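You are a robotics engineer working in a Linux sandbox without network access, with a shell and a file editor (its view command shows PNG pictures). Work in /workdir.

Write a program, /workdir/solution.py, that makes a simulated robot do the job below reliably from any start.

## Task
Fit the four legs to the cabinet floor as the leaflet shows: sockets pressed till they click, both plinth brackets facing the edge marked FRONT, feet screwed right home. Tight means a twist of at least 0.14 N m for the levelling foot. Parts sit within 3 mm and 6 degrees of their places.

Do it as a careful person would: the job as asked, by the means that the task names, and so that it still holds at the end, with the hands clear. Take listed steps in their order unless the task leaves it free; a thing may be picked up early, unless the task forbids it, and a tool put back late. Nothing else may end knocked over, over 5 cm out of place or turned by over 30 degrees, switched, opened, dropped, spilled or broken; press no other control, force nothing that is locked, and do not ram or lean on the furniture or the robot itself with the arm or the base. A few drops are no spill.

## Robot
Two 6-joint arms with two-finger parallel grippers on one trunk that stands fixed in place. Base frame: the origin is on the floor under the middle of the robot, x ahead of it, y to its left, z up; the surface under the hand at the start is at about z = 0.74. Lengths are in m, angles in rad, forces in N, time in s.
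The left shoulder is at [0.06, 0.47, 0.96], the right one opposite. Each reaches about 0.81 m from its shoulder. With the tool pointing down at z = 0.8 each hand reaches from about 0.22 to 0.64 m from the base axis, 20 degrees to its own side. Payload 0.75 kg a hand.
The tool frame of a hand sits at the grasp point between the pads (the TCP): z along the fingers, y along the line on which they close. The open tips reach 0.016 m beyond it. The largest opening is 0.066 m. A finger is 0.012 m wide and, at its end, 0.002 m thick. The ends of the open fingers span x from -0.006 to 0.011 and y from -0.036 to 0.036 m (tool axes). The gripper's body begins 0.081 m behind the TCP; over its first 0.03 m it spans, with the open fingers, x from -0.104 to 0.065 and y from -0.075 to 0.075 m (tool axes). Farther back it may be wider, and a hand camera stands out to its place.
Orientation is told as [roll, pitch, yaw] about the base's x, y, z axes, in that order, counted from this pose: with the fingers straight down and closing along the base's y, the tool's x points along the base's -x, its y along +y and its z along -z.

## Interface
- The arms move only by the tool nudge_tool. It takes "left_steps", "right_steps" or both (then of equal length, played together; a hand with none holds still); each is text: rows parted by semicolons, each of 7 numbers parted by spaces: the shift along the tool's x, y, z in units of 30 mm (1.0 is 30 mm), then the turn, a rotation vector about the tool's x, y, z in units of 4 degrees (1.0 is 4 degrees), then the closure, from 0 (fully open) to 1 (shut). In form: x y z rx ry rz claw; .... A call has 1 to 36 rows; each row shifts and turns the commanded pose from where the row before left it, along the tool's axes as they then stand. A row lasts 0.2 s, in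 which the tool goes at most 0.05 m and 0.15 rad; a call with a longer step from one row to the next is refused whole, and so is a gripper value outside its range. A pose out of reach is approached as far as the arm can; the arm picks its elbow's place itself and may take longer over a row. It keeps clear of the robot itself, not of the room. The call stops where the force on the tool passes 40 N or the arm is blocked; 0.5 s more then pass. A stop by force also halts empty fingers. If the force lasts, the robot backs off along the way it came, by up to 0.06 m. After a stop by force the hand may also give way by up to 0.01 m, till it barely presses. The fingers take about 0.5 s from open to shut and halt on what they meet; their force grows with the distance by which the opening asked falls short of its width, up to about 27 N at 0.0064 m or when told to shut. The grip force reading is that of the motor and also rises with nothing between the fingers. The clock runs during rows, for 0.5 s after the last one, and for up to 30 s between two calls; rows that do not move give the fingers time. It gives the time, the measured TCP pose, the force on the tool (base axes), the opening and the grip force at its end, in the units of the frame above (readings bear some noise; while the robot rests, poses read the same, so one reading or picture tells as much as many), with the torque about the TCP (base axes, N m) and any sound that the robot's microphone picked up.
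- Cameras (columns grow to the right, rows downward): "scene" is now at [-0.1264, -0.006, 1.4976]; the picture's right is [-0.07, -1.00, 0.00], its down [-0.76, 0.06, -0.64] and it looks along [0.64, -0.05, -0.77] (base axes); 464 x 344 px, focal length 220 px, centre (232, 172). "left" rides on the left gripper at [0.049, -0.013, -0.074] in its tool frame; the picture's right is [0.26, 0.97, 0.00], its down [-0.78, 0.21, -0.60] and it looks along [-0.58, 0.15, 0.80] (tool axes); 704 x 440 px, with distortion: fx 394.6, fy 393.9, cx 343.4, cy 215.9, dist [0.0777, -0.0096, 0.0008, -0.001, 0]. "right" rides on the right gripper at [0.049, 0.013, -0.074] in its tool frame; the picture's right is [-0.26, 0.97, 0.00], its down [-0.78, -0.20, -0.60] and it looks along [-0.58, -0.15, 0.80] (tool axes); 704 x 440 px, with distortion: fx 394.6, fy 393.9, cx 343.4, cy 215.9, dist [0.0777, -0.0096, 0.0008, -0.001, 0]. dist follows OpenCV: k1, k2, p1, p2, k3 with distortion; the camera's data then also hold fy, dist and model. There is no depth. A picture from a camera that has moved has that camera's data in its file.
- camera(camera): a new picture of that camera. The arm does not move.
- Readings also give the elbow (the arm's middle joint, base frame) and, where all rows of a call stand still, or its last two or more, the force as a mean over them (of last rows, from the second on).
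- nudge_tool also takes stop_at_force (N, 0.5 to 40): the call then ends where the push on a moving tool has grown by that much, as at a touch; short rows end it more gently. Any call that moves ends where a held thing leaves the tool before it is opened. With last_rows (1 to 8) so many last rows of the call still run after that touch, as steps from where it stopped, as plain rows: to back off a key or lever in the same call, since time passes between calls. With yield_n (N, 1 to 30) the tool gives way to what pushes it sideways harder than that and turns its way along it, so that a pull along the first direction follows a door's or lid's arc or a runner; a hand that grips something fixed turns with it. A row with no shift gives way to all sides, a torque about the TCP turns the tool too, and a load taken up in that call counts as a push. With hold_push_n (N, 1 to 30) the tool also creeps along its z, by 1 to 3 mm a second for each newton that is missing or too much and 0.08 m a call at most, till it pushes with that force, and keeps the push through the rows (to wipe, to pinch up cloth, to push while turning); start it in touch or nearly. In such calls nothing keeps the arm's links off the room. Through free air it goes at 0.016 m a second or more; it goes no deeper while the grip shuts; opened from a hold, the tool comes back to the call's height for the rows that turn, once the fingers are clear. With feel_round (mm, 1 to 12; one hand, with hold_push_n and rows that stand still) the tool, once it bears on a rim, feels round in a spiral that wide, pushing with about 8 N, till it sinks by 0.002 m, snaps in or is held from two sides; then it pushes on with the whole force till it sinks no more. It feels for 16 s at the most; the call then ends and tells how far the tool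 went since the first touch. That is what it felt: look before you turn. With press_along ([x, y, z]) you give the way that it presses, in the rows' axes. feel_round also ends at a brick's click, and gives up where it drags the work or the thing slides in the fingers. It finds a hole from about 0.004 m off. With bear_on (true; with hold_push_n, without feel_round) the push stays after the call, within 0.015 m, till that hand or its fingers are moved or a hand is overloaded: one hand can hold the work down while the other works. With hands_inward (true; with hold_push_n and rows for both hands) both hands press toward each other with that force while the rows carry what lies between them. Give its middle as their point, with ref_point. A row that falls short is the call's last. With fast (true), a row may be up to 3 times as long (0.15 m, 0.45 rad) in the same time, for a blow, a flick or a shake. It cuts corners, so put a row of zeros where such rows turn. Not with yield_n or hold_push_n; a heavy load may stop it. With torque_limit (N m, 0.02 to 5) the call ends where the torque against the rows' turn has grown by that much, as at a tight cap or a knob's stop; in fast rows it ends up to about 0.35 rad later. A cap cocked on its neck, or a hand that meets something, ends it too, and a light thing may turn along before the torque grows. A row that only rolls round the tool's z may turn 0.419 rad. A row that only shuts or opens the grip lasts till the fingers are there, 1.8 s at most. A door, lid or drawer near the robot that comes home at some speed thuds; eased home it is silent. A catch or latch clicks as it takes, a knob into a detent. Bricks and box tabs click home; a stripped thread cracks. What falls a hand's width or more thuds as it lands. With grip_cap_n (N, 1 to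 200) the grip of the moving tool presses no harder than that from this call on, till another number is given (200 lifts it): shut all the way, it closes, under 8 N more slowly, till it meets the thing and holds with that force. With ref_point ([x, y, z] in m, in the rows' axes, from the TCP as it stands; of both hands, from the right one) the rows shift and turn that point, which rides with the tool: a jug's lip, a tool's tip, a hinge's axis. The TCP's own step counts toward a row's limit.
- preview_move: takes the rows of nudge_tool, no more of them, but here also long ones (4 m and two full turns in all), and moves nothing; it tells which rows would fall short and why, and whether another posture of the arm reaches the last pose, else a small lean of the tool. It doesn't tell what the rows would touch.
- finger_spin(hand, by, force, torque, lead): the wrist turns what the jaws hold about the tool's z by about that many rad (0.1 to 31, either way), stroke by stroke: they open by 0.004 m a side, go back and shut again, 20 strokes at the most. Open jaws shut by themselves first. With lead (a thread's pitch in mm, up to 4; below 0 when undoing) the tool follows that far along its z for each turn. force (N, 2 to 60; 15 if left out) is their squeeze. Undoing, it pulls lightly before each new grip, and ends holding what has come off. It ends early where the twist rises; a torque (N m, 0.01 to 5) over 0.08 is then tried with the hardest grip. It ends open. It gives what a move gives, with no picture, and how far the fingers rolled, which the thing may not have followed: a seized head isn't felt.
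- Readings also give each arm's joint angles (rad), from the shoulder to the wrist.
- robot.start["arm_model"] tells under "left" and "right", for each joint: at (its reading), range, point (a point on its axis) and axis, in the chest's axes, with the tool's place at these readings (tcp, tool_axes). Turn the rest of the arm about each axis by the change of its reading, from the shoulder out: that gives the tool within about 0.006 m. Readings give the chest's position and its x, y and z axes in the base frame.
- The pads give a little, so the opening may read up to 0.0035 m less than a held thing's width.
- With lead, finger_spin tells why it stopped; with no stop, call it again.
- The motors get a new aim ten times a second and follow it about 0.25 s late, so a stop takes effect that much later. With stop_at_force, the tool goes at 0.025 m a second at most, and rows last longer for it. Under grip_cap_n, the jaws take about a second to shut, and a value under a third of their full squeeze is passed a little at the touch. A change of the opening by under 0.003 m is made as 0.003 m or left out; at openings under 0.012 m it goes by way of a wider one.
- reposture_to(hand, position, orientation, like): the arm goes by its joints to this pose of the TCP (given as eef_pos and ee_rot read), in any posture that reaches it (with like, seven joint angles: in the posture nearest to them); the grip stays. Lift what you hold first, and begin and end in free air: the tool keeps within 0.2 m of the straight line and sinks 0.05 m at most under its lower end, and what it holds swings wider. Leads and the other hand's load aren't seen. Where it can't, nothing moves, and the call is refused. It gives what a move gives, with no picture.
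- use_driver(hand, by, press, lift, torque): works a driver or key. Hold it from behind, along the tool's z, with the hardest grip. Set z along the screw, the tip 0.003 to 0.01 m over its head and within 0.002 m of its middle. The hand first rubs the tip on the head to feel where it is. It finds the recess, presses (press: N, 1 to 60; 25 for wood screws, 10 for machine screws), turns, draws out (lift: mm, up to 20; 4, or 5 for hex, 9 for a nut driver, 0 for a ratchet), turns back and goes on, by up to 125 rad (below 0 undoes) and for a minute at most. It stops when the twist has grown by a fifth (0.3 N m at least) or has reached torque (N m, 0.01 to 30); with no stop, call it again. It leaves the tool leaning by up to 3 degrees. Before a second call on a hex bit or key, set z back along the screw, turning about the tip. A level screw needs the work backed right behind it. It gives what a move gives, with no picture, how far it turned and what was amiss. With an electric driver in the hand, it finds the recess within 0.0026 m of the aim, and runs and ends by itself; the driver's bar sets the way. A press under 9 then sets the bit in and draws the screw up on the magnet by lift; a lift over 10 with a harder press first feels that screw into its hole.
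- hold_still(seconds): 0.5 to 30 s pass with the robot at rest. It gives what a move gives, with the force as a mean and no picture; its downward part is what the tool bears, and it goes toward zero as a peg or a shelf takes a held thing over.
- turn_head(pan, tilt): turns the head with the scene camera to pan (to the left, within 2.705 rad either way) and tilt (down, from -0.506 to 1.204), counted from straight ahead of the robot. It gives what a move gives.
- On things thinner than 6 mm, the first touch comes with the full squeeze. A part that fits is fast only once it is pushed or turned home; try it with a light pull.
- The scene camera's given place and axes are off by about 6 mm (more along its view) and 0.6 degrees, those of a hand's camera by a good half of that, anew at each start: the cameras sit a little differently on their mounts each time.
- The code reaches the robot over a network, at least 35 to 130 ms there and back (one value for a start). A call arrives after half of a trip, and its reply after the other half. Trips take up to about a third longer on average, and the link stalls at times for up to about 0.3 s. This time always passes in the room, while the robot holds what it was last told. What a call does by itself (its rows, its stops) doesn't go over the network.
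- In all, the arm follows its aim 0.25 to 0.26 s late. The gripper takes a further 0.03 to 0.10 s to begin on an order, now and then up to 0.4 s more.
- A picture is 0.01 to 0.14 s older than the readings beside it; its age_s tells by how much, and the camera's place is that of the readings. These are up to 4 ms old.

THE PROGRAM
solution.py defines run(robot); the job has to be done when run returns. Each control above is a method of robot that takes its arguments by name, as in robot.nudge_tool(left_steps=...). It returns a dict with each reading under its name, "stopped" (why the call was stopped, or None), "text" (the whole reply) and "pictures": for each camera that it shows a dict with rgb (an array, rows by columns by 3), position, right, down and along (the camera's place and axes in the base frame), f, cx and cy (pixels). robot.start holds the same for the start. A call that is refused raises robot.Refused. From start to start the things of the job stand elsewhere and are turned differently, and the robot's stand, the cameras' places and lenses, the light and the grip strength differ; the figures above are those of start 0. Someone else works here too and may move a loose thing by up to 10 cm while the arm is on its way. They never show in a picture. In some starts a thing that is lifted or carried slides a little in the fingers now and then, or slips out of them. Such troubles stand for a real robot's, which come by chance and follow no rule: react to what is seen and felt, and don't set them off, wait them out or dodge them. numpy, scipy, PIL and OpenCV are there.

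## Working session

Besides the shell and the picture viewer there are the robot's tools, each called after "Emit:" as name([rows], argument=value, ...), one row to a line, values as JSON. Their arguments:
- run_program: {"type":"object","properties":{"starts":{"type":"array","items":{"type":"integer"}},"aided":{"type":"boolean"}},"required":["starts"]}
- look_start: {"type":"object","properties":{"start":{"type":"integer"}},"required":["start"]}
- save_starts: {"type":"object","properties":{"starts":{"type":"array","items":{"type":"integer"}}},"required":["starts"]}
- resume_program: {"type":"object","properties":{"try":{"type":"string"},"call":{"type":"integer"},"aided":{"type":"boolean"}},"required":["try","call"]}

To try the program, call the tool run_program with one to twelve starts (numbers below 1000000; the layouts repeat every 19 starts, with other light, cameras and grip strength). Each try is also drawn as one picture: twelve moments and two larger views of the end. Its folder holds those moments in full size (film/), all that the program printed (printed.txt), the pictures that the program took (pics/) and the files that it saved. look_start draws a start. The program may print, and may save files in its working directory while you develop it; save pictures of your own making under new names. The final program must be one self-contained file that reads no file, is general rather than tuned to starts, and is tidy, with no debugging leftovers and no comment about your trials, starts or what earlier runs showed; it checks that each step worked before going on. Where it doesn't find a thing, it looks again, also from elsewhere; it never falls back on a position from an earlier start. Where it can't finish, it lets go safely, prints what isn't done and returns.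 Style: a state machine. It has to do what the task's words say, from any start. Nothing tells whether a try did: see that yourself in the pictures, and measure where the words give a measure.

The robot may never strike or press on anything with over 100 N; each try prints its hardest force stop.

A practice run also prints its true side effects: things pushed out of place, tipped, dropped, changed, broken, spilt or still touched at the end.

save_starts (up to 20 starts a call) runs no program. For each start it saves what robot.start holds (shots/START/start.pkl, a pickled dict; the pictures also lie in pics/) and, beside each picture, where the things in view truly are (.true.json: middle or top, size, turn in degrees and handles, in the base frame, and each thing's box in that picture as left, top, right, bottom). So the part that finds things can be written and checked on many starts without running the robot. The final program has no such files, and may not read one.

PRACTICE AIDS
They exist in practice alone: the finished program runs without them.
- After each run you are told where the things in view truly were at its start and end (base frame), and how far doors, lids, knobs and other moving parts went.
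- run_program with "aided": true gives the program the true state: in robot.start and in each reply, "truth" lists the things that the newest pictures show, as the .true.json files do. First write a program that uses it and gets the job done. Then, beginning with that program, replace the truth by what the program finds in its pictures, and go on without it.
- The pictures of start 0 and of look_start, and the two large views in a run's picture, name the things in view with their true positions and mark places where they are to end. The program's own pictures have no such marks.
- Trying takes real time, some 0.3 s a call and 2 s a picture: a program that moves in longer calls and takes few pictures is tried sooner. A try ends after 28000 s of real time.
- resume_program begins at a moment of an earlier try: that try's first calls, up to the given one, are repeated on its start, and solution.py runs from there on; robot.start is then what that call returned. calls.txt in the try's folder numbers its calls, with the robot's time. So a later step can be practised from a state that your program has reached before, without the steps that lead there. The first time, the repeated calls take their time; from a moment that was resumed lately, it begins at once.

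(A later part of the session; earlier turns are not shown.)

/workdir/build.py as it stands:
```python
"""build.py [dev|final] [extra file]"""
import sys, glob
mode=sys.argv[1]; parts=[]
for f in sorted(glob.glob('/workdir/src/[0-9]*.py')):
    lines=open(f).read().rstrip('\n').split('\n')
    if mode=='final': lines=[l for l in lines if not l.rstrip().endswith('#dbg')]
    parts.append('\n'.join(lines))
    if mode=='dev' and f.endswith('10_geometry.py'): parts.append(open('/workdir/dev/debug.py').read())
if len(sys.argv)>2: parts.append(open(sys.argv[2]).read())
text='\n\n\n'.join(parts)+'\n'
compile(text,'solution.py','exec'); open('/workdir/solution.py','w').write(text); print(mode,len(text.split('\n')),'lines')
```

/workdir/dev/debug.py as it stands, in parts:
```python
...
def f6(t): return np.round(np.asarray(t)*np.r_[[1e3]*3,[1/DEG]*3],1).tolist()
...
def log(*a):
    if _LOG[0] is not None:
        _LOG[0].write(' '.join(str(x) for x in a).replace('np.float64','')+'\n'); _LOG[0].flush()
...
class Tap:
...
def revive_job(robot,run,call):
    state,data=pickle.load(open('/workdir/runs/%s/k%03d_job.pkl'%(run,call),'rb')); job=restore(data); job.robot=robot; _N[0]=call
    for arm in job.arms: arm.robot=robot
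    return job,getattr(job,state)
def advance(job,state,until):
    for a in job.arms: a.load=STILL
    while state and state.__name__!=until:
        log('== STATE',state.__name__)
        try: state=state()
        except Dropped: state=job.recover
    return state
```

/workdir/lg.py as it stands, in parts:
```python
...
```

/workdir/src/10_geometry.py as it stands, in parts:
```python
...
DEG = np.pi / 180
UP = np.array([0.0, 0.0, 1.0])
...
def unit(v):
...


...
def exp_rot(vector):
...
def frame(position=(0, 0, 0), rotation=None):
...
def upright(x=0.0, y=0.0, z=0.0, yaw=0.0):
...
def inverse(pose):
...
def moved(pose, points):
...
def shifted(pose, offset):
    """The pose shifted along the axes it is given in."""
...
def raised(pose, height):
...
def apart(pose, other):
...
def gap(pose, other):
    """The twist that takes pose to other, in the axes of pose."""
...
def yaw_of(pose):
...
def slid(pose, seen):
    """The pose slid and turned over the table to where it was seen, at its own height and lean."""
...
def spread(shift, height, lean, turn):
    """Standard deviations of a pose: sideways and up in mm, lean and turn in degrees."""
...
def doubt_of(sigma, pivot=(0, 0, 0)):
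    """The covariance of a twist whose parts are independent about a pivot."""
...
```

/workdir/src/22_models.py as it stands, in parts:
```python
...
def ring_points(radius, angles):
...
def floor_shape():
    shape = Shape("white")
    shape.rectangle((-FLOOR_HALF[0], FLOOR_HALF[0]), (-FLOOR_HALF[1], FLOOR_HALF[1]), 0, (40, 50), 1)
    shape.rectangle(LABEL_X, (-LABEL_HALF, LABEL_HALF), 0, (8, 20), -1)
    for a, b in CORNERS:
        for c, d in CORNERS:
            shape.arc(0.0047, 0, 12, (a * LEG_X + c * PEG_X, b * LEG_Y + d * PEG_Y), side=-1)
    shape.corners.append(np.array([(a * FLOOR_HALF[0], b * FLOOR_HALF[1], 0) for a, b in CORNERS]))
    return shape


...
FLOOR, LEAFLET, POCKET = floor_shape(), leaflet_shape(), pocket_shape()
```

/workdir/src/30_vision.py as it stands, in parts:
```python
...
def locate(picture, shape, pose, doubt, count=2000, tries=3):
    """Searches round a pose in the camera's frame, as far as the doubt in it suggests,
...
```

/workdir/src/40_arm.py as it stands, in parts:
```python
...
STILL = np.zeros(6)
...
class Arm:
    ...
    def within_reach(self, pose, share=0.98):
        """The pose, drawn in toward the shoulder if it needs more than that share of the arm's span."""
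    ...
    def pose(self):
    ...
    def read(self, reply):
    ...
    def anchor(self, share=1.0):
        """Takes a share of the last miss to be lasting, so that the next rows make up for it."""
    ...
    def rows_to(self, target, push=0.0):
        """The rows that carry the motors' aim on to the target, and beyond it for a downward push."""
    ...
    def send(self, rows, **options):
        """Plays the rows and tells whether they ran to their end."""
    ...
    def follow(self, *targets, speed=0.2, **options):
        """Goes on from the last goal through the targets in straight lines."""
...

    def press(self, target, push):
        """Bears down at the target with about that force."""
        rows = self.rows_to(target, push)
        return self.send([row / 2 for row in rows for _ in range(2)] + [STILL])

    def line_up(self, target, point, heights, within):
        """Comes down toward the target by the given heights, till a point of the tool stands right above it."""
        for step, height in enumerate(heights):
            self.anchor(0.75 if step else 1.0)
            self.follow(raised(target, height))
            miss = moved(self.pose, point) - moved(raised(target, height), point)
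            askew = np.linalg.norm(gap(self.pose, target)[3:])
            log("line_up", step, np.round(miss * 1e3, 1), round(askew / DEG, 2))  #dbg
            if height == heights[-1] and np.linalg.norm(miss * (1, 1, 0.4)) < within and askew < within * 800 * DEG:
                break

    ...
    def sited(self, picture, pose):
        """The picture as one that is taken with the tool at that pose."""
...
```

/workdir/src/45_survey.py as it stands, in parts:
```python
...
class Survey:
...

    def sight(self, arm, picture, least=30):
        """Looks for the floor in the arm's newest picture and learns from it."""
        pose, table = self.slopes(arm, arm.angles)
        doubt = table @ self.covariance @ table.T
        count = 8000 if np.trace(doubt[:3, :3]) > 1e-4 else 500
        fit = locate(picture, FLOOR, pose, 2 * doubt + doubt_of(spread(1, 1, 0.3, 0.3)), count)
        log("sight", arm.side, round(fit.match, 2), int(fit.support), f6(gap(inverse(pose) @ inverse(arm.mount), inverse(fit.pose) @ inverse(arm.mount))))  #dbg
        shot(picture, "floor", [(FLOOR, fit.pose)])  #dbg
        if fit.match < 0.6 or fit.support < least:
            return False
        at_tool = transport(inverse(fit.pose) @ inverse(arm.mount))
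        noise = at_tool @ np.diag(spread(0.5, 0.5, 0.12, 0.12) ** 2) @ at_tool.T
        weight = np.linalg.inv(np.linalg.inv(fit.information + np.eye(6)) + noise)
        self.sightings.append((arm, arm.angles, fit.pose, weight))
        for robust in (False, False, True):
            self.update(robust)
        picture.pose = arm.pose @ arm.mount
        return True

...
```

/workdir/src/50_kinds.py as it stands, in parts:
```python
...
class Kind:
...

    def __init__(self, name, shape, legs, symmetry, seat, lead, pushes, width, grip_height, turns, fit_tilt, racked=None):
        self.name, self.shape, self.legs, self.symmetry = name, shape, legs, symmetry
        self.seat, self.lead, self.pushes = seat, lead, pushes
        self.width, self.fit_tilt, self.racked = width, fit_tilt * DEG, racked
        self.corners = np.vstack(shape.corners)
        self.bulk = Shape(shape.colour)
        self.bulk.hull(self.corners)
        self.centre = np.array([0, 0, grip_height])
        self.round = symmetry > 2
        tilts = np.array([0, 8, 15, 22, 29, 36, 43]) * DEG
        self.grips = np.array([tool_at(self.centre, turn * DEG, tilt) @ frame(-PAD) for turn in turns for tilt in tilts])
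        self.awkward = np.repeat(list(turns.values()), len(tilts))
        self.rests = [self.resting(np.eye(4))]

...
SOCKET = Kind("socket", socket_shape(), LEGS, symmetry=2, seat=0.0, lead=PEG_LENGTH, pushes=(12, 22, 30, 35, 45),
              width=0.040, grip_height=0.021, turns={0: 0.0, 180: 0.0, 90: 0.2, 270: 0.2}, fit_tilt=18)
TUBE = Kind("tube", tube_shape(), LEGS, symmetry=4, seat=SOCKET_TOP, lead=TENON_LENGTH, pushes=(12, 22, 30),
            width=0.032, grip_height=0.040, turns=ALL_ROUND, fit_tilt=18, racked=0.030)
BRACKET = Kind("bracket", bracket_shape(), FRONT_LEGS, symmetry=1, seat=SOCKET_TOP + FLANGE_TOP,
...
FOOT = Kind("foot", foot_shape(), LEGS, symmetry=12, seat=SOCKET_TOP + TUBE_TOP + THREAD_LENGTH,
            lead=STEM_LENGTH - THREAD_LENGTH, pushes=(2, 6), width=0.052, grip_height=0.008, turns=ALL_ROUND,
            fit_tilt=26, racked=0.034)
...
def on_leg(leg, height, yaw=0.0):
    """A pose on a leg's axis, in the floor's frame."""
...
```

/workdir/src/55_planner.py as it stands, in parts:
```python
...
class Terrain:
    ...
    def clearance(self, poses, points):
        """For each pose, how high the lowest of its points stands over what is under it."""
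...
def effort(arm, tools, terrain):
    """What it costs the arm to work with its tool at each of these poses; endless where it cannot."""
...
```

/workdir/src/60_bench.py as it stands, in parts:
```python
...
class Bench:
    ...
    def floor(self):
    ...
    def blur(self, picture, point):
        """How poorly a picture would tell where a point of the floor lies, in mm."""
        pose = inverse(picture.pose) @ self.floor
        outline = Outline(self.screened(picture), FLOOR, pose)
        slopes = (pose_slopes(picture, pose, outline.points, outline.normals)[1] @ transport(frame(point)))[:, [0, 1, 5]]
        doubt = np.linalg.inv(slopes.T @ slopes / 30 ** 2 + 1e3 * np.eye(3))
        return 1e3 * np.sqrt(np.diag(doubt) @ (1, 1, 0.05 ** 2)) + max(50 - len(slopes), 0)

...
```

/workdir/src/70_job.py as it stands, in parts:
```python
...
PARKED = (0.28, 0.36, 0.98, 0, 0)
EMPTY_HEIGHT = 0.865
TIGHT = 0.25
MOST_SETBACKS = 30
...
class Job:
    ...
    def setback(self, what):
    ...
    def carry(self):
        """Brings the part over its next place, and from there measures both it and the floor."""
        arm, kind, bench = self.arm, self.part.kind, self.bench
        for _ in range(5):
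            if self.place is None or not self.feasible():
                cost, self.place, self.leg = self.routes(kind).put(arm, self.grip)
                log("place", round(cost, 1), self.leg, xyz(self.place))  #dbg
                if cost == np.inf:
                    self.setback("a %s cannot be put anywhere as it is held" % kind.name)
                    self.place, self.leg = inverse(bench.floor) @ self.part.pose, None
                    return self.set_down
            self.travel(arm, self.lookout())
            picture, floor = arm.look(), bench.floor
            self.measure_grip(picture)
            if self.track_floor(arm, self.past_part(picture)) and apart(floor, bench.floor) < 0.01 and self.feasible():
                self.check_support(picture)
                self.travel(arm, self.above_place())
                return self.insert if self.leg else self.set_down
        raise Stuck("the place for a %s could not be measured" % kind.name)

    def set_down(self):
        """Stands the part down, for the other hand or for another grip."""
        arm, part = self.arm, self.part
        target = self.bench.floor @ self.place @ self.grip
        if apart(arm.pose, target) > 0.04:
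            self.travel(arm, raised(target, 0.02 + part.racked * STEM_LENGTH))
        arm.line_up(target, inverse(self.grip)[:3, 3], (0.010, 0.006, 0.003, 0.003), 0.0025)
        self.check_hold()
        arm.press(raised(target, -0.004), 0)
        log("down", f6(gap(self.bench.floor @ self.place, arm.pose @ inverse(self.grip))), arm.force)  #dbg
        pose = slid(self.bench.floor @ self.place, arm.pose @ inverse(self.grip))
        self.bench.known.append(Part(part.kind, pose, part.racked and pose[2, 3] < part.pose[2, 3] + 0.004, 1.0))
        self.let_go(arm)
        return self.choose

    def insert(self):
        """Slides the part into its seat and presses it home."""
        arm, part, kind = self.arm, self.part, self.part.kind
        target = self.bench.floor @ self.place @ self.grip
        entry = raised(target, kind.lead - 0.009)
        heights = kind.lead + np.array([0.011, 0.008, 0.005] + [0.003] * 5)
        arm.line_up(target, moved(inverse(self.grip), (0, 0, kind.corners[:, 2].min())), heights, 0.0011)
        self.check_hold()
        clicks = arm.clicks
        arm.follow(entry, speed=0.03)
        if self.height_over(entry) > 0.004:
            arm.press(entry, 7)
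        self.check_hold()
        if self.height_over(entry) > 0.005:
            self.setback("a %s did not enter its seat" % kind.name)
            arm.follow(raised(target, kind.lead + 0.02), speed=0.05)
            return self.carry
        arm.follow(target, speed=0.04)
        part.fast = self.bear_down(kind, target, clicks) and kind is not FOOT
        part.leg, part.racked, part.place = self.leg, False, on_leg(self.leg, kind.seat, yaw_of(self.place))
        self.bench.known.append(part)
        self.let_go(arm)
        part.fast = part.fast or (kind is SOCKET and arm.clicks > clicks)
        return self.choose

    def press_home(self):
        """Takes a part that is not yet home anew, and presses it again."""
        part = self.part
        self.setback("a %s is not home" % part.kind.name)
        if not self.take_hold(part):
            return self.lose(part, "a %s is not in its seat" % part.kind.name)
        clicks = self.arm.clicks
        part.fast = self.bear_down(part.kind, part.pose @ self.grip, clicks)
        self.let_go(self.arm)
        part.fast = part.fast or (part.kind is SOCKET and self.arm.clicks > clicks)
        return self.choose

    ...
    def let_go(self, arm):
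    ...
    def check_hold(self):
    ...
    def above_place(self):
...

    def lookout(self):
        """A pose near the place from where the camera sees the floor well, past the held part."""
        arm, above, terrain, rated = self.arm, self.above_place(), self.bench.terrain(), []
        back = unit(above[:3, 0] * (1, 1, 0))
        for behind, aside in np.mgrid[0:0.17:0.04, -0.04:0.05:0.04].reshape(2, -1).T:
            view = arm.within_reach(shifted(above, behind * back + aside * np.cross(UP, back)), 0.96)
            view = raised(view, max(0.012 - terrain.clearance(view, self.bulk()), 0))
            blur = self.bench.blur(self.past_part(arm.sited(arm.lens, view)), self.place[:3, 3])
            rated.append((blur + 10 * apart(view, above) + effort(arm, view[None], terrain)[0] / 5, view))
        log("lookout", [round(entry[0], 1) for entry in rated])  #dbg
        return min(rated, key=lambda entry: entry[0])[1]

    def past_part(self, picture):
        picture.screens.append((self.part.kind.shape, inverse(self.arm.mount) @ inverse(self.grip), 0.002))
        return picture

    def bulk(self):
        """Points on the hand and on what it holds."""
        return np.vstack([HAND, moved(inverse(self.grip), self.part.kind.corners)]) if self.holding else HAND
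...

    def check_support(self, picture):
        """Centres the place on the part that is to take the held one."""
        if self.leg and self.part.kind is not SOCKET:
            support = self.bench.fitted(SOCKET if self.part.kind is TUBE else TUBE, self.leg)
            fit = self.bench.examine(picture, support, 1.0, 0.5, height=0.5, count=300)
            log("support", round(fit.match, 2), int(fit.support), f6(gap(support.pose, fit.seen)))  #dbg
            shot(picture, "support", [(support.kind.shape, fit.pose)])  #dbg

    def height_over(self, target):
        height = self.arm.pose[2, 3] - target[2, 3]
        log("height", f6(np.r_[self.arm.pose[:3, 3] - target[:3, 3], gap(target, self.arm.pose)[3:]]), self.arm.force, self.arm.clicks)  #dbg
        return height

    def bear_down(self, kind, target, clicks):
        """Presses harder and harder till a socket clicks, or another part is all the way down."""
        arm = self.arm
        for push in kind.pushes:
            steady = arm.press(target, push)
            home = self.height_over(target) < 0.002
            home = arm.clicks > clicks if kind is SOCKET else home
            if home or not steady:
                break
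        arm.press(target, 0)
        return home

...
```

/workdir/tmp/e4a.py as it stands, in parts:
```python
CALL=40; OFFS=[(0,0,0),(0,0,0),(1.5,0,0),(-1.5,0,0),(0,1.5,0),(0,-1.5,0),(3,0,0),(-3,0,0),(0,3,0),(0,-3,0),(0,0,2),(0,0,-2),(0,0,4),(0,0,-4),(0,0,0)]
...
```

```bash
cd /workdir && cat > tmp/e5.py <<'E'
def run(robot):
    robot=Tap(robot); job,state=revive_job(robot,'028_start0',CALL)
    advance(job,state,'insert')
    arm,kind=job.arm,job.part.kind
    for off in OFFS:
        mouth=raised(job.bench.floor@job.place,kind.lead); low=(0,0,kind.corners[:,2].min()); tip=moved(inverse(job.grip),low)
        def where():
            return np.round((moved(arm.pose,tip)-moved(mouth,low))*1e3,1).tolist()
        f0=job.bench.floor
        base=shifted(mouth,np.r_[off[:2],0]/1e3)@upright(yaw=off[2]*DEG)
        arm.line_up(base@job.grip,tip,np.array([0.011,0.008,0.005]+[0.003]*5),0.0011)
        out=[where()]
        arm.anchor(0.75); arm.follow(raised(base@job.grip,-0.001)); out.append(where())
        for r,yaw in CIRCLES:
            rows=[]
            for k in range(10):
                a=k*np.pi/4; rr=r/1e3*min(1,k,9-k)
                rows+=arm.rows_to(base@upright(rr*np.cos(a),rr*np.sin(a),-0.001,yaw*DEG*min(1,k/2))@job.grip,PUSH)
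            arm.send(rows+[STILL]); out.append(where())
            if out[-1][2]<-3: break
        log('RES',off,out,arm.force)
        if arm.clicks>CLICKS: break
        here=arm.pose
        arm.press(raised(base@job.grip,-0.001),0)
        arm.follow(raised(base@job.grip,0.018),speed=0.05)
        advance(job,job.carry,'insert'); log('RES floor moved',f6(gap(f0,job.bench.floor)))
E
(echo "CALL=40; CLICKS=0; PUSH=4; CIRCLES=[(2,0),(3.5,0),(5,0),(6.5,0)]; OFFS=[(0,0,0),(2.5,0,0),(-2.5,0,0),(0,2.5,0),(0,-2.5,0),(3,3,0),(-3,3,0),(3,-3,0),(-3,-3,0),(0,0,2),(0,0,-2),(0,0,0)]"; cat tmp/e5.py) > tmp/e5a.py; python3 build.py dev tmp/e5a.py
```

```text
dev 1945 lines
```

Emit:
resume_program(try="028_start0", call=40)

```text
start 0: the program ran to its end; ended at 309 s after 177 calls; force stops 0; side effects: cl socket2 is still touched; picture: runs/032_start0/film.png
truly, at the start (base frame, m): cabinet floor middle [0.504, -0.067, 0.749], turned -87.0 degrees; leg tube middle [0.407, -0.402, 0.788], turned -68.0 degrees; leg tube middle [0.477, -0.374, 0.788], turned -68.0 degrees; leg tube middle [0.546, -0.346, 0.788], turned -68.0 degrees; leg tube middle [0.616, -0.318, 0.788], turned -68.0 degrees; plinth bracket middle [0.632, 0.228, 0.748], turned -60.0 degrees; plinth bracket middle [0.72, 0.3, 0.748], turned -158.0 degrees; leg socket middle [0.402, 0.206, 0.76], turned -114.0 degrees; levelling foot middle [0.439, -0.48, 0.767], turned -68.0 degrees; leg socket middle [0.391, 0.342, 0.76], turned -86.0 degrees; levelling foot middle [0.508, -0.452, 0.767], turned -68.0 degrees; leg socket middle [0.527, 0.21, 0.76], turned -76.0 degrees; levelling foot middle [0.578, -0.424, 0.767], turned -68.0 degrees; leg socket middle [0.508, 0.352,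 0.76], turned -64.0 degrees; levelling foot middle [0.647, -0.395, 0.767], turned -68.0 degrees; leg rack middle [0.527, -0.399, 0.754], turned -68.0 degrees
truly, at the end (base frame, m): cabinet floor middle [0.502, -0.065, 0.749], turned -87.0 degrees; leg tube middle [0.407, -0.402, 0.788], turned -68.0 degrees; leg tube middle [0.477, -0.374, 0.788], turned -68.0 degrees; leg tube middle [0.546, -0.346, 0.788], turned -68.0 degrees; leg tube middle [0.616, -0.318, 0.788], turned -68.0 degrees; plinth bracket middle [0.632, 0.228, 0.748], turned -60.0 degrees; leg socket middle [0.402, 0.206, 0.76], turned -114.0 degrees; levelling foot middle [0.439, -0.48, 0.767], turned -68.0 degrees; leg socket middle [0.391, 0.342, 0.76], turned -86.0 degrees; levelling foot middle [0.508, -0.452, 0.767], turned -68.0 degrees; leg socket middle [0.415, 0.066, 0.8], turned -87.0 degrees; levelling foot middle [0.578, -0.424, 0.767], turned -68.0 degrees; leg socket middle [0.508, 0.352, 0.76], turned -64.0 degrees; levelling foot middle [0.647, -0.395, 0.767], turned -68.0 degrees; leg rack middle [0.527, -0.399, 0.754], turned -68.0 degrees; cabinet leg leaflet middle [0.797, -0.026, 0.873], turned -90.0 degrees
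```

```bash
cd /workdir && python3 lg.py 032 0 -g "RES|SETB" | cut -c1-240
```

```text
56 RES 0 0 0 [[-0.9 -0.3 2.6] [0.4 0 -0.8] [0.5 0.5 -4.5]] [ 4.4 -4.3  1.5]
61 RES floor moved [0.1 -0.1 -0.1 0 0.0 0.0]
71 RES 2.5 0 0 [[3.2 -0.8 1.8] [2.1 -0.1 -1.3] [1.4 0.4 -4.1]] [ 2.1 -3.6  1.7]
76 RES floor moved [0.0 0 -0.1 0 0.0 -0.0]
86 RES -2.5 0 0 [[-1.5 -0.3 2.6] [-2.3 -0.9 2.3] [-3.5 0.2 -1.2] [-3.7 -1.9 -1.0] [-3.9 -2.0 -1.1] [-5.2 -1.7 -1.2]] [ 2.9 -2.9  0.6]
91 RES floor moved [-0.2 -0.1 0 0 0.0 -0.0]
103 RES 0 2.5 0 [[1.1 1.2 7.6] [0.2 2.3 1.2] [0 2.9 -1.3] [0.7 1.5 -3.0] [-0.5 2.7 -4.6]] [ 4.1 -4.6 -0.4]
108 RES floor moved [-1.0 1.4 0 0 0.0 -0.0]
117 RES 0 -2.5 0 [[0.4 -2.0 3.3] [3.0 -4.6 2.3] [0.9 -3.2 -1.2] [0.6 -4.1 -1.0] [1.3 -5.3 -1.1] [0.4 0.1 -6.5]] [ 4.2 -1.  -0.1]
122 RES floor moved [-0.3 0.2 0 0 0.0 0.1]
131 RES 3 3 0 [[2.5 3.0 1.9] [1.8 3.6 -1.0] [0.9 4.2 -1.3] [-0.2 1.4 -4.0]] [ 3.8 -4.   0.8]
136 RES floor moved [-0.1 0.2 0 0 0.0 -0.0]
145 RES -3 3 0 [[-3.6 2.9 4.5] [-2.6 2.3 3.8] [-1.9 1.6 3.1] [-1.9 1.7 2.5] [-0.9 1.0 1.4] [-3.6 1.0 0.6]] [ 4.8 -4.4  5.2]
150 RES floor moved [0.1 0.4 0 0 0.0 -0.0]
163 RES 3 -3 0 [[2.6 -2.4 1.3] [3.8 -4.0 1.5] [2.4 -2.9 -1.5] [4.8 -1.7 -1.3] [4.2 -3.4 -1.3] [2.7 0.5 -5.2]] [ 4.4 -3.  -1.3]
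168 RES floor moved [0.6 -0.9 0 0 0.0 -0.1]
178 RES -3 -3 0 [[-3.6 -3.1 2.9] [-2.2 -2.9 -0.7] [-2.5 -3.1 -1.5] [-3.6 -4.3 -1.6] [-5.2 -3.6 -1.4] [-4.5 -5.7 -1.9]] [ 3.3 -4.1  1.1]
183 RES floor moved [-0.4 0.1 0 0.0 0 -0.0]
190 RES 0 0 2 [[-0.7 0.7 2.7] [-0.3 0.9 -1.3] [-0.3 0.9 -1.5] [0.1 0.4 -5.3]] [ 5.5 -3.7  0.3]
195 RES floor moved [0 0.2 0 0 0.0 0.1]
201 RES 0 0 -2 [[0.5 0.7 2.8] [-0.7 0.4 -0.9] [-0.3 0.9 -4.1]] [ 2.6 -3.3  3.6]
206 RES floor moved [-0.6 0.4 0 0 0.0 -0.1]
212 RES 0 0 0 [[-0.3 0.9 2.6] [1.3 -0.6 -0.8] [0.4 0.4 -4.1]] [ 0.5 -0.3 -2.5]
217 RES floor moved [0.1 0.1 0 0 0.0 0.1]
```

```bash
cd /workdir && python3 lg.py 032 0 131 152 -g "held|line_up" | cut -c1-200; grep -n "def rectangle" -A12 src/20_shapes.py; grep -n "lookout" runs/028_start*/log.txt | sed 's/[()]//g' | cut -c1-170 | awk 'NR%2==0' | head -24
```

```text
135 held socket 0.82 143 [0.4 -0.1 0 -0.3 -0.6 0.1] 0.0389
137 line_up 0 [ 0.3 -1.   0.9] 0.29
138 line_up 1 [ 0.4 -1.8  3.8] 0.34
139 line_up 2 [ 0.  -1.1 -0.2] 0.32
140 line_up 3 [-0.6 -0.1  1.5] 0.26
149 held socket 0.9 139 [-0.6 0.1 -1.8 0.3 0.3 0.1] 0.0389
151 line_up 0 [-2.5  1.  -0.8] 0.27
152 line_up 1 [-0.7 -0.1 -0.4] 0.19
30:    def rectangle(self, xs, ys, z, counts, side=0):
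31-        corners = [(xs[0], ys[0], z), (xs[1], ys[0], z), (xs[1], ys[1], z), (xs[0], ys[1], z)]
32-        for i in range(4):
33-            self.line(corners[i], corners[(i + 1) % 4], counts[i % 2], side)
34-
35-    def hull(self, corners):
36-        planes = np.unique(ConvexHull(corners).equations.round(7), axis=0)
37-        self.solids.append(planes)
38-        self.corners.append(np.array(corners))
39-
40-    def prism(self, polygon, zs):
41-        self.hull([(x, y, z) for x, y in polygon for z in zs])
42-
runs/028_start0/log.txt:126:lookout [7.4, 6.0, 4.0, 5.1, 6.1, 4.8, 6.2, 5.5, 6.3, 7.6, 6.3, 6.6, 7.8, 6.7, 6.6]
runs/028_start0/log.txt:184:lookout [7.3, 6.1, 4.0, 5.0, 5.9, 4.6, 6.0, 5.5, 6.4, 7.3, 6.2, 6.6, 7.9, 6.8, 6.6]
runs/028_start0/log.txt:260:lookout [9.8, 8.1, 6.3, 6.2, 8.5, 9.9, 5.0, 10.7, 8.2, 9.3, 6.8, 5.1, 13.1, 7.6, 5.9]
runs/028_start0/log.txt:390:lookout [54.5, 79.3, 39.0, 35.8, 43.8, 26.3, 31.2, 9.3, 6.3, 28.6, 10.0, 7.5, 8.6, 7.3, 7.2]
runs/028_start0/log.txt:475:lookout [29.4, 15.9, 16.9, 5.4, 8.5, 10.0, 9.8, 11.2, 11.7, 8.4, 5.8, 5.0, 6.2, 6.0, 6.0]
runs/028_start0/log.txt:577:lookout [5.5, 4.6, 4.9, 7.8, 5.5, 12.4, 34.7, 66.9, 22.2, 41.1, 79.7, 50.5, 32.3, 70.2, 58.2]
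runs/028_start0/log.txt:648:lookout [46.2, 45.0, 48.4, 69.5, 76.6, 83.6, 47.8, 64.1, 70.0, 41.4, 54.1, 53.8, 41.2, 53.6, 52.0]
runs/028_start0/log.txt:680:lookout [46.2, 45.0, 48.4, 69.5, 76.6, 83.6, 47.8, 64.1, 70.0, 41.4, 54.1, 53.8, 41.2, 53.6, 52.0]
runs/028_start0/log.txt:750:lookout [39.7, 19.2, 14.0, 26.4, 18.1, 17.4, 12.1, 27.4, 26.0, 15.6, 41.2, 20.4, 34.6, 25.9, 16.9]
runs/028_start0/log.txt:846:lookout [29.7, 15.5, 6.3, 17.6, 18.6, 18.8, 12.5, 41.4, 9.9, 10.3, 23.1, 7.0, 6.0, 6.0, 18.9]
runs/028_start0/log.txt:900:lookout [81.3, 51.9, 43.2, 95.3, 51.9, 41.2, 80.6, 82.8, 39.8, 56.3, 54.3, 68.4, 48.7, 48.6, 41.9]
runs/028_start0/log.txt:930:lookout [81.3, 51.9, 43.2, 95.3, 51.9, 41.2, 80.6, 82.8, 39.8, 56.3, 54.3, 68.4, 48.7, 48.6, 41.9]
runs/028_start3/log.txt:108:lookout [7.2, 7.1, 4.0, 5.1, 6.0, 4.9, 6.0, 5.5, 6.2, 7.2, 6.2, 6.7, 8.0, 6.7, 6.5]
runs/028_start3/log.txt:199:lookout [5.1, 8.6, 4.6, 5.5, 4.8, 4.4, 7.2, 7.5, 6.1, 8.1, 9.1, 9.2, 11.2, 12.6, 13.8]
runs/028_start3/log.txt:307:lookout [61.7, 94.9, 40.0, 35.8, 49.4, 26.4, 31.2, 12.7, 6.3, 26.1, 7.6, 7.1, 8.7, 7.3, 7.2]
runs/028_start3/log.txt:396:lookout [32.3, 60.6, 47.6, 27.4, 53.9, 38.2, 6.4, 15.0, 52.4, 7.6, 12.3, 33.4, 7.3, 7.5, 13.1]
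runs/028_start3/log.txt:513:lookout [23.4, 27.3, 42.3, 51.4, 51.6, 73.2, 68.9, 81.8, 83.9, 69.4, 75.9, 84.4, 78.4, 78.5, 68.2]
runs/028_start3/log.txt:602:lookout [66.3, 53.9, 43.6, 51.2, 36.0, 37.9, 25.1, 11.2, 25.3, 7.5, 8.1, 9.9, 8.3, 8.3, 11.9]
runs/028_start3/log.txt:687:lookout [47.6, 43.4, 38.4, 53.0, 24.2, 12.4, 23.6, 27.1, 10.4, 17.0, 41.7, 15.2, 24.2, 56.7, 15.4]
runs/028_start3/log.txt:740:lookout [83.0, 51.8, 43.2, 95.3, 54.1, 42.3, 82.0, 82.8, 42.8, 57.3, 56.2, 68.4, 48.7, 51.2, 43.5]
runs/028_start3/log.txt:770:lookout [83.0, 51.8, 43.2, 95.3, 54.1, 42.3, 82.0, 82.8, 42.8, 57.3, 54.8, 67.3, 48.6, 51.2, 43.5]
```

```bash
cd /workdir && python3 - <<'E'
p='src/70_job.py'; s=open(p).read()
a=s.index("    def insert(self):"); b=s.index("    def press_home(self):")
s=s[:a]+'''    def insert(self):
        """Works the part into its seat and presses it home."""
        arm, part, kind = self.arm, self.part, self.part.kind
        seat, clicks = self.bench.floor @ self.place, arm.clicks
        if not self.seek(raised(seat, kind.lead)):
            self.setback("a %s did not enter its seat" % kind.name)
            arm.follow(raised(seat, kind.lead + 0.02) @ self.grip, speed=0.05)
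            return self.carry
        target = slid(seat, arm.pose @ inverse(self.grip)) @ self.grip
        arm.follow(target, speed=0.04)
        part.fast = self.bear_down(kind, target, clicks) and kind is not FOOT
        part.leg, part.racked, part.place = self.leg, False, on_leg(self.leg, kind.seat, yaw_of(self.place))
        self.bench.known.append(part)
        self.let_go(arm)
        part.fast = part.fast or (kind is SOCKET and arm.clicks > clicks)
        return self.choose

'''+s[b:]
a=s.index("    def lookout(self):"); b=s.index("    def past_part(self, picture):")
s=s[:a]+'''    def lookout(self):
        """A pose near the place from where the camera sees the floor well, past the held part."""
        arm, above, terrain, rated = self.arm, self.above_place(), self.bench.terrain(), []
        for turn in (0, 30, -30, 60, -60, 90, -90):
            turned = frame(above[:3, 3], exp_rot(turn * DEG * UP) @ above[:3, :3])
            back = unit(turned[:3, 0] * (1, 1, 0))
            for behind, aside in np.mgrid[0:0.17:0.04, -0.04:0.05:0.04].reshape(2, -1).T:
                view = arm.within_reach(shifted(turned, behind * back + aside * np.cross(UP, back)), 0.96)
                view = raised(view, max(0.012 - terrain.clearance(view, self.bulk()), 0))
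                cost = 10 * apart(view, above) + abs(turn) / 20 + effort(arm, view[None], terrain)[0] / 5
                if cost < min([entry[0] for entry in rated], default=np.inf):
                    cost += self.bench.blur(self.past_part(arm.sited(arm.lens, view)), self.place[:3, 3])
                rated.append((cost, turn, view))
        cost, turn, view = min(rated, key=lambda entry: entry[0])
        log("lookout", round(cost, 1), turn, round(apart(view, above), 3))  #dbg
        return view

'''+s[b:]
a=s.index("    def check_support(self, picture):"); b=s.index("    def height_over(self, target):")
s=s[:a]+'''    def seek(self, mouth):
        """Brings the part down on the mouth of its seat, and circles it there under a light push till it has sunk in."""
        arm, kind = self.arm, self.part.kind
        tip = moved(inverse(self.grip), (0, 0, kind.corners[:, 2].min()))
        arm.line_up(mouth @ self.grip, tip, [0.011, 0.008, 0.005] + [0.003] * 5, 0.0011)
        self.check_hold()
        arm.anchor(0.75)
        arm.follow(raised(mouth @ self.grip, -0.001))
        depth = 0.0
        for radius, turn, push in CIRCLES:
            ring = ring_points(radius / 1e3, np.arange(8) * np.pi / 4)
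            arm.press(*[mouth @ upright(x, y, -0.001 - max(depth, 0), turn * kind.yaw_doubt) @ self.grip
                        for x, y in [(0, 0), *ring, (0, 0)]], push=push)
            self.check_hold()
            depth = -self.height_over(mouth @ self.grip)
            if depth > min(0.3 * kind.lead, 0.008):
                return True
        return False

'''+s[b:]
s=s.replace("                self.check_support(picture)\n","")
s=s.replace("""            steady = arm.press(target, push)
            home""","""            steady = arm.press(raised(target, max(arm.pose[2, 3] - target[2, 3] - 0.004, 0)), push=push)
            home""")
s=s.replace("        arm.press(target, 0)\n","        arm.press(target)\n").replace("arm.press(raised(target, -0.004), 0)","arm.press(raised(target, -0.004))")
s=s.replace("EMPTY_HEIGHT = 0.865\n","""# The search for a seat: radius in mm, share of the doubt in the part's yaw, push in N.
CIRCLES = [(2, 0, 4), (3.5, 0, 4), (3.5, 0.5, 5), (5, -0.5, 5), (5, 1, 6), (6.5, -1, 6), (6.5, 0, 6)]
EMPTY_HEIGHT = 0.865
""")
open(p,'w').write(s)

p='src/40_arm.py'; s=open(p).read()
a=s.index("    def press(self, target, push):"); b=s.index("    def line_up(")
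s=s[:a]+'''    def press(self, *targets, push=0.0):
        """Goes through the targets, bearing down with about that force."""
        first, *others = [self.rows_to(target, push) for target in targets]
        return self.send([row / 2 for row in first for _ in range(2)] + sum(others, []) + [STILL])

'''+s[b:]
open(p,'w').write(s)

p='src/50_kinds.py'; s=open(p).read()
s=s.replace("turns, fit_tilt, racked=None):","turns, fit_tilt,\n                 yaw_doubt=0, racked=None):")
s=s.replace("self.width, self.fit_tilt, self.racked = width, fit_tilt * DEG, racked","self.width, self.fit_tilt, self.yaw_doubt, self.racked = width, fit_tilt * DEG, yaw_doubt * DEG, racked")
s=s.replace("270: 0.2}, fit_tilt=18)","270: 0.2}, fit_tilt=18, yaw_doubt=1.5)").replace("fit_tilt=18, racked=0.030","fit_tilt=18, yaw_doubt=7, racked=0.030")
open(p,'w').write(s)

p='src/22_models.py'; s=open(p).read()
s=s.replace("0, (40, 50), 1)","0, (70, 90), 1)").replace("0, (8, 20), -1)","0, (12, 30), -1)")
open(p,'w').write(s)
p='src/45_survey.py'; s=open(p).read()
s=s.replace("""        count = 8000 if np.trace(doubt[:3, :3]) > 1e-4 else 500
        fit = locate(picture, FLOOR, pose, 2 * doubt + doubt_of(spread(1, 1, 0.3, 0.3)), count)
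""","""        unsure = np.trace(doubt[:3, :3]) > 1e-4
        fit = locate(picture, FLOOR, pose, 2 * doubt + doubt_of(spread(1, 1, 0.3, 0.3)), 8000 if unsure else 500)
""").replace("if fit.match < 0.6 or fit.support < least:","if fit.match < (0.6 if unsure else 0.75) or fit.support < 35:").replace("def sight(self, arm, picture, least=30):","def sight(self, arm, picture):")
open(p,'w').write(s)
p='src/60_bench.py'; s=open(p).read()
s=s.replace("slopes.T @ slopes / 30 ** 2","slopes.T @ slopes / 36 ** 2").replace("max(50 - len(slopes), 0)","max(70 - len(slopes), 0) / 2")
open(p,'w').write(s)
E
grep -h "^sight" runs/02[5-8]*/log.txt | awk '{print $3}' | sort -n | head -30 | tr '\n' ' '; python3 build.py dev
```

```text
0.8 0.83 0.91 0.91 0.91 0.91 0.93 0.93 0.93 0.94 0.94 0.94 0.94 0.95 0.95 0.95 0.95 0.95 0.95 0.95 0.96 0.96 0.96 0.96 0.96 0.96 0.96 0.96 0.96 0.96 dev 1925 lines
```

Emit:
run_program(starts=[0,3,5], aided=true)

```text
start 0: the program ran to its end; ended at 951 s after 548 calls; force stops 0; side effects: none; picture: runs/033_start0/film.png
truly, at the start (base frame, m): cabinet floor middle [0.504, -0.067, 0.749], turned -87.0 degrees; leg tube middle [0.407, -0.402, 0.788], turned -68.0 degrees; leg tube middle [0.477, -0.374, 0.788], turned -68.0 degrees; leg tube middle [0.546, -0.346, 0.788], turned -68.0 degrees; leg tube middle [0.616, -0.318, 0.788], turned -68.0 degrees; plinth bracket middle [0.632, 0.228, 0.748], turned -60.0 degrees; plinth bracket middle [0.72, 0.3, 0.748], turned -158.0 degrees; leg socket middle [0.402, 0.206, 0.76], turned -114.0 degrees; levelling foot middle [0.439, -0.48, 0.767], turned -68.0 degrees; leg socket middle [0.391, 0.342, 0.76], turned -86.0 degrees; levelling foot middle [0.508, -0.452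, 0.767], turned -68.0 degrees; leg socket middle [0.527, 0.21, 0.76], turned -76.0 degrees; levelling foot middle [0.578, -0.424, 0.767], turned -68.0 degrees; leg socket middle [0.508, 0.352, 0.76], turned -64.0 degrees; levelling foot middle [0.647, -0.395, 0.767], turned -68.0 degrees; leg rack middle [0.527, -0.399, 0.754], turned -68.0 degrees
truly, at the end (base frame, m): cabinet floor middle [0.427, -0.042, 0.749], turned -79.0 degrees; leg tube middle [0.317, 0.074, 0.807], turned 11.0 degrees; leg tube middle [0.537, -0.158, 0.807], turned -79.0 degrees; leg tube middle [0.37, -0.19, 0.807], turned -79.0 degrees; leg tube middle [0.483, 0.107, 0.807], turned 11.0 degrees; plinth bracket middle [0.308, 0.072, 0.806], turned -79.0 degrees; plinth bracket middle [0.362, -0.192, 0.806], turned -80.0 degrees; leg socket middle [0.37, -0.191, 0.768], turned 101.0 degrees; levelling foot middle [0.439, -0.48, 0.767], turned -68.0 degrees; leg socket middle [0.484, 0.107, 0.768], turned -79.0 degrees; levelling foot middle [0.537, -0.158, 0.854], turned -15.0 degrees; leg socket middle [0.317, 0.073, 0.768], turned -79.0 degrees; levelling foot middle [0.37, -0.19, 0.842], turned -19.0 degrees; leg socket middle [0.537, -0.158, 0.768], turned 101.0 degrees; levelling foot middle [0.647, -0.395, 0.767], turned -68.0 degrees; leg rack middle [0.527, -0.399, 0.754], turned -68.0 degrees
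Setback: a socket slipped out
Setback: a socket is not where it was
Setback: the floor is not where it was
Setback: the floor is not where it was
Setback: the floor is not where it was
Setback: the floor is not where it was
Setback: a foot is not in its tube
Stopping: not found: foot
Not done: foot of the front left leg, foot of the back left leg, foot of the back right leg

start 3: the program ran to its end; ended at 900 s after 500 calls; force stops 0; side effects: none; picture: runs/033_start3/film.png
truly, at the start (base frame, m): cabinet floor middle [0.55, -0.008, 0.749], turned -75.0 degrees; leg tube middle [0.453, -0.284, 0.788], turned -91.0 degrees; leg tube middle [0.528, -0.285, 0.788], turned -91.0 degrees; leg tube middle [0.603, -0.287, 0.788], turned -91.0 degrees; leg tube middle [0.678, -0.288, 0.788], turned -91.0 degrees; plinth bracket middle [0.687, 0.281, 0.748], turned -58.0 degrees; plinth bracket middle [0.7, 0.374, 0.748], turned -141.0 degrees; leg socket middle [0.426, 0.277, 0.76], turned -84.0 degrees; levelling foot middle [0.452, -0.368, 0.767], turned -91.0 degrees; leg socket middle [0.448, 0.412, 0.76], turned -95.0 degrees; levelling foot middle [0.527, -0.369, 0.767], turned -91.0 degrees; leg socket middle [0.576, 0.258, 0.76], turned -96.0 degrees; levelling foot middle [0.602, -0.371, 0.767], turned -91.0 degrees; leg socket middle [0.572, 0.359, 0.76], turned -86.0 degrees; levelling foot middle [0.677, -0.372, 0.767], turned -91.0 degrees; leg rack middle [0.565, -0.328, 0.754], turned -91.0 degrees
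truly, at the end (base frame, m): cabinet floor middle [0.41, -0.049, 0.749], turned -79.0 degrees; leg tube middle [0.352, -0.198, 0.807], turned -79.0 degrees; leg tube middle [0.519, -0.165, 0.806], turned -78.0 degrees; leg tube middle [0.301, 0.068, 0.806], turned -79.0 degrees; leg tube middle [0.468, 0.1, 0.806], turned 11.0 degrees; plinth bracket middle [0.344, -0.199, 0.806], turned -80.0 degrees; plinth bracket middle [0.293, 0.067, 0.806], turned -86.0 degrees; leg socket middle [0.301, 0.068, 0.767], turned -79.0 degrees; levelling foot middle [0.352, -0.198, 0.842], turned -50.0 degrees; leg socket middle [0.519, -0.165, 0.767], turned 101.0 degrees; levelling foot middle [0.519, -0.165, 0.854], turned -78.0 degrees; leg socket middle [0.353, -0.197, 0.768], turned -79.0 degrees; levelling foot middle [0.601, -0.371, 0.767], turned -91.0 degrees; leg socket middle [0.468, 0.1, 0.767], turned -79.0 degrees; levelling foot middle [0.676, -0.372, 0.767], turned -91.0 degrees; leg rack middle [0.565, -0.328, 0.754], turned -91.0 degrees
Setback: the floor is not where it was
Setback: the floor is not where it was
Setback: the floor is not where it was
Setback: a foot is not in its tube
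Stopping: not found: foot
Not done: foot of the front left leg, foot of the back left leg, foot of the back right leg

start 5: the program ran to its end; ended at 744 s after 477 calls; force stops 0; side effects: none; picture: runs/033_start5/film.png
truly, at the start (base frame, m): cabinet floor middle [0.545, -0.039, 0.749], turned -87.0 degrees; leg tube middle [0.405, -0.304, 0.788], turned -92.0 degrees; leg tube middle [0.48, -0.307, 0.788], turned -92.0 degrees; leg tube middle [0.555, -0.31, 0.788], turned -92.0 degrees; leg tube middle [0.63, -0.313, 0.788], turned -92.0 degrees; plinth bracket middle [0.612, 0.207, 0.748], turned -49.0 degrees; plinth bracket middle [0.666, 0.305, 0.748], turned -119.0 degrees; leg socket middle [0.36, 0.201, 0.76], turned -86.0 degrees; levelling foot middle [0.401, -0.388, 0.767], turned -92.0 degrees; leg socket middle [0.348, 0.324, 0.76], turned -99.0 degrees; levelling foot middle [0.476, -0.391, 0.767], turned -92.0 degrees; leg socket middle [0.523, 0.213, 0.76], turned -89.0 degrees; levelling foot middle [0.551, -0.394, 0.767], turned -92.0 degrees; leg socket middle [0.484, 0.336, 0.76], turned -85.0 degrees; levelling foot middle [0.626, -0.397, 0.767], turned -92.0 degrees; leg rack middle [0.516, -0.35, 0.754], turned -92.0 degrees
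truly, at the end (base frame, m): cabinet floor middle [0.412, -0.018, 0.749], turned -87.0 degrees; leg tube middle [0.334, -0.157, 0.806], turned -87.0 degrees; leg tube middle [0.504, -0.149, 0.806], turned -87.0 degrees; leg tube middle [0.321, 0.112, 0.807], turned 3.0 degrees; leg tube middle [0.49, 0.121, 0.806], turned 1.0 degrees; plinth bracket middle [0.312, 0.112, 0.806], turned -89.0 degrees; plinth bracket middle [0.326, -0.158, 0.806], turned -85.0 degrees; leg socket middle [0.334, -0.157, 0.767], turned -87.0 degrees; levelling foot middle [0.334, -0.157, 0.854], turned -57.0 degrees; leg socket middle [0.49, 0.121, 0.767], turned -87.0 degrees; levelling foot middle [0.476, -0.391, 0.767], turned -92.0 degrees; leg socket middle [0.321, 0.112, 0.768], turned -87.0 degrees; levelling foot middle [0.551, -0.394, 0.767], turned -92.0 degrees; leg socket middle [0.504, -0.149, 0.767], turned 93.0 degrees; levelling foot middle [0.626, -0.397, 0.767], turned -92.0 degrees; leg rack middle [0.515, -0.35, 0.754], turned -92.0 degrees
Setback: a foot is not in its tube
Stopping: not found: foot
Not done: foot of the front left leg, foot of the front right leg, foot of the back left leg, foot of the back right leg
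```

```bash
cd /workdir && python3 lg.py 033 0 -g "^==.* (tighten|insert foot)|SETB|hold |spun|side |finger" | cut -c1-300; python3 lg.py 033 5 -g "SETB|hold |spun|side " | cut -c1-200; python3 lg.py 033 3 -g "SETB|hold |spun|side " | cut -c1-200
```

```text
114 hold socket 0.95 205 [0.1 -1.1 -1.7 -0.1 0 0.1]
121 hold socket 0.86 191 [0 0 -0.2 -0.1 -0.6 -0.1]
141 SETBACK a socket slipped out
146 SETBACK a socket is not where it was
190 SETBACK the floor is not where it was
==431 insert foot right -1 -1
==446 tighten foot right -1 -1
448 hold foot 0.76 118 [-1.8 1.4 1.8 -0.2 -0.4 0.0]
#454 785.7s finger hand=right by=31 force=15 torque=0.25 lead=3.0 [0.3453 -0.1815 0.8551] [0.0 -0.1 0.3] 0.0656 fingers rolled: 7.365 strokes: 5 stopped: the twist at the wrist rose to the torque asked for
#455 797.7s finger hand=right by=31 force=15 torque=0.25 lead=3.0 [0.3439 -0.1815 0.855] [-0.1 1.2 -0.8] 0.066 fingers rolled: 0.017 strokes: 2 stopped: the twist at the wrist rose to the torque asked for
455 spun 25.532999999999998 [-1.4 1.9 5.6 0.2 1.9 -31.6]
459 side foot 0.85 137 [-0.8 -0.1 0.4 -0.3 -0.1 0.0]
==469 insert foot right 1 -1
==480 tighten foot right 1 -1
482 SETBACK the floor is not where it was
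490 SETBACK the floor is not where it was
498 SETBACK the floor is not where it was
504 hold foot 0.8 122 [-0.5 0.8 1.3 0 -0.2 -0.0]
507 SETBACK a foot is not in its tube
112 hold socket 0.93 205 [0.1 -1.2 -1.4 -0.2 0.1 0.1]
118 hold socket 0.97 180 [1.0 0 -1.6 0.1 -0.2 -0.1]
427 hold foot 0.74 112 [-0.7 -0.1 0.9 0 -0.1 -0.0]
433 SETBACK a foot is not in its tube
112 hold socket 0.96 212 [0.3 -0.8 -1.6 -0.1 0.1 0.2]
119 hold socket 0.98 187 [0.8 0 -1.1 -0.3 -0.3 -0.0]
395 hold foot 0.74 119 [-1.5 0.3 1.3 0 -0.4 -0.0]
402 spun 25.01 [-0.6 1.3 6.9 0.9 1.2 29.2]
406 side foot 0.83 136 [-1.6 -0.5 0 0.2 -0.4 -0.0]
430 SETBACK the floor is not where it was
438 SETBACK the floor is not where it was
446 SETBACK the floor is not where it was
452 hold foot 0.8 114 [-1.1 -0.7 1.5 0.1 0 -0.0]
458 SETBACK a foot is not in its tube
```

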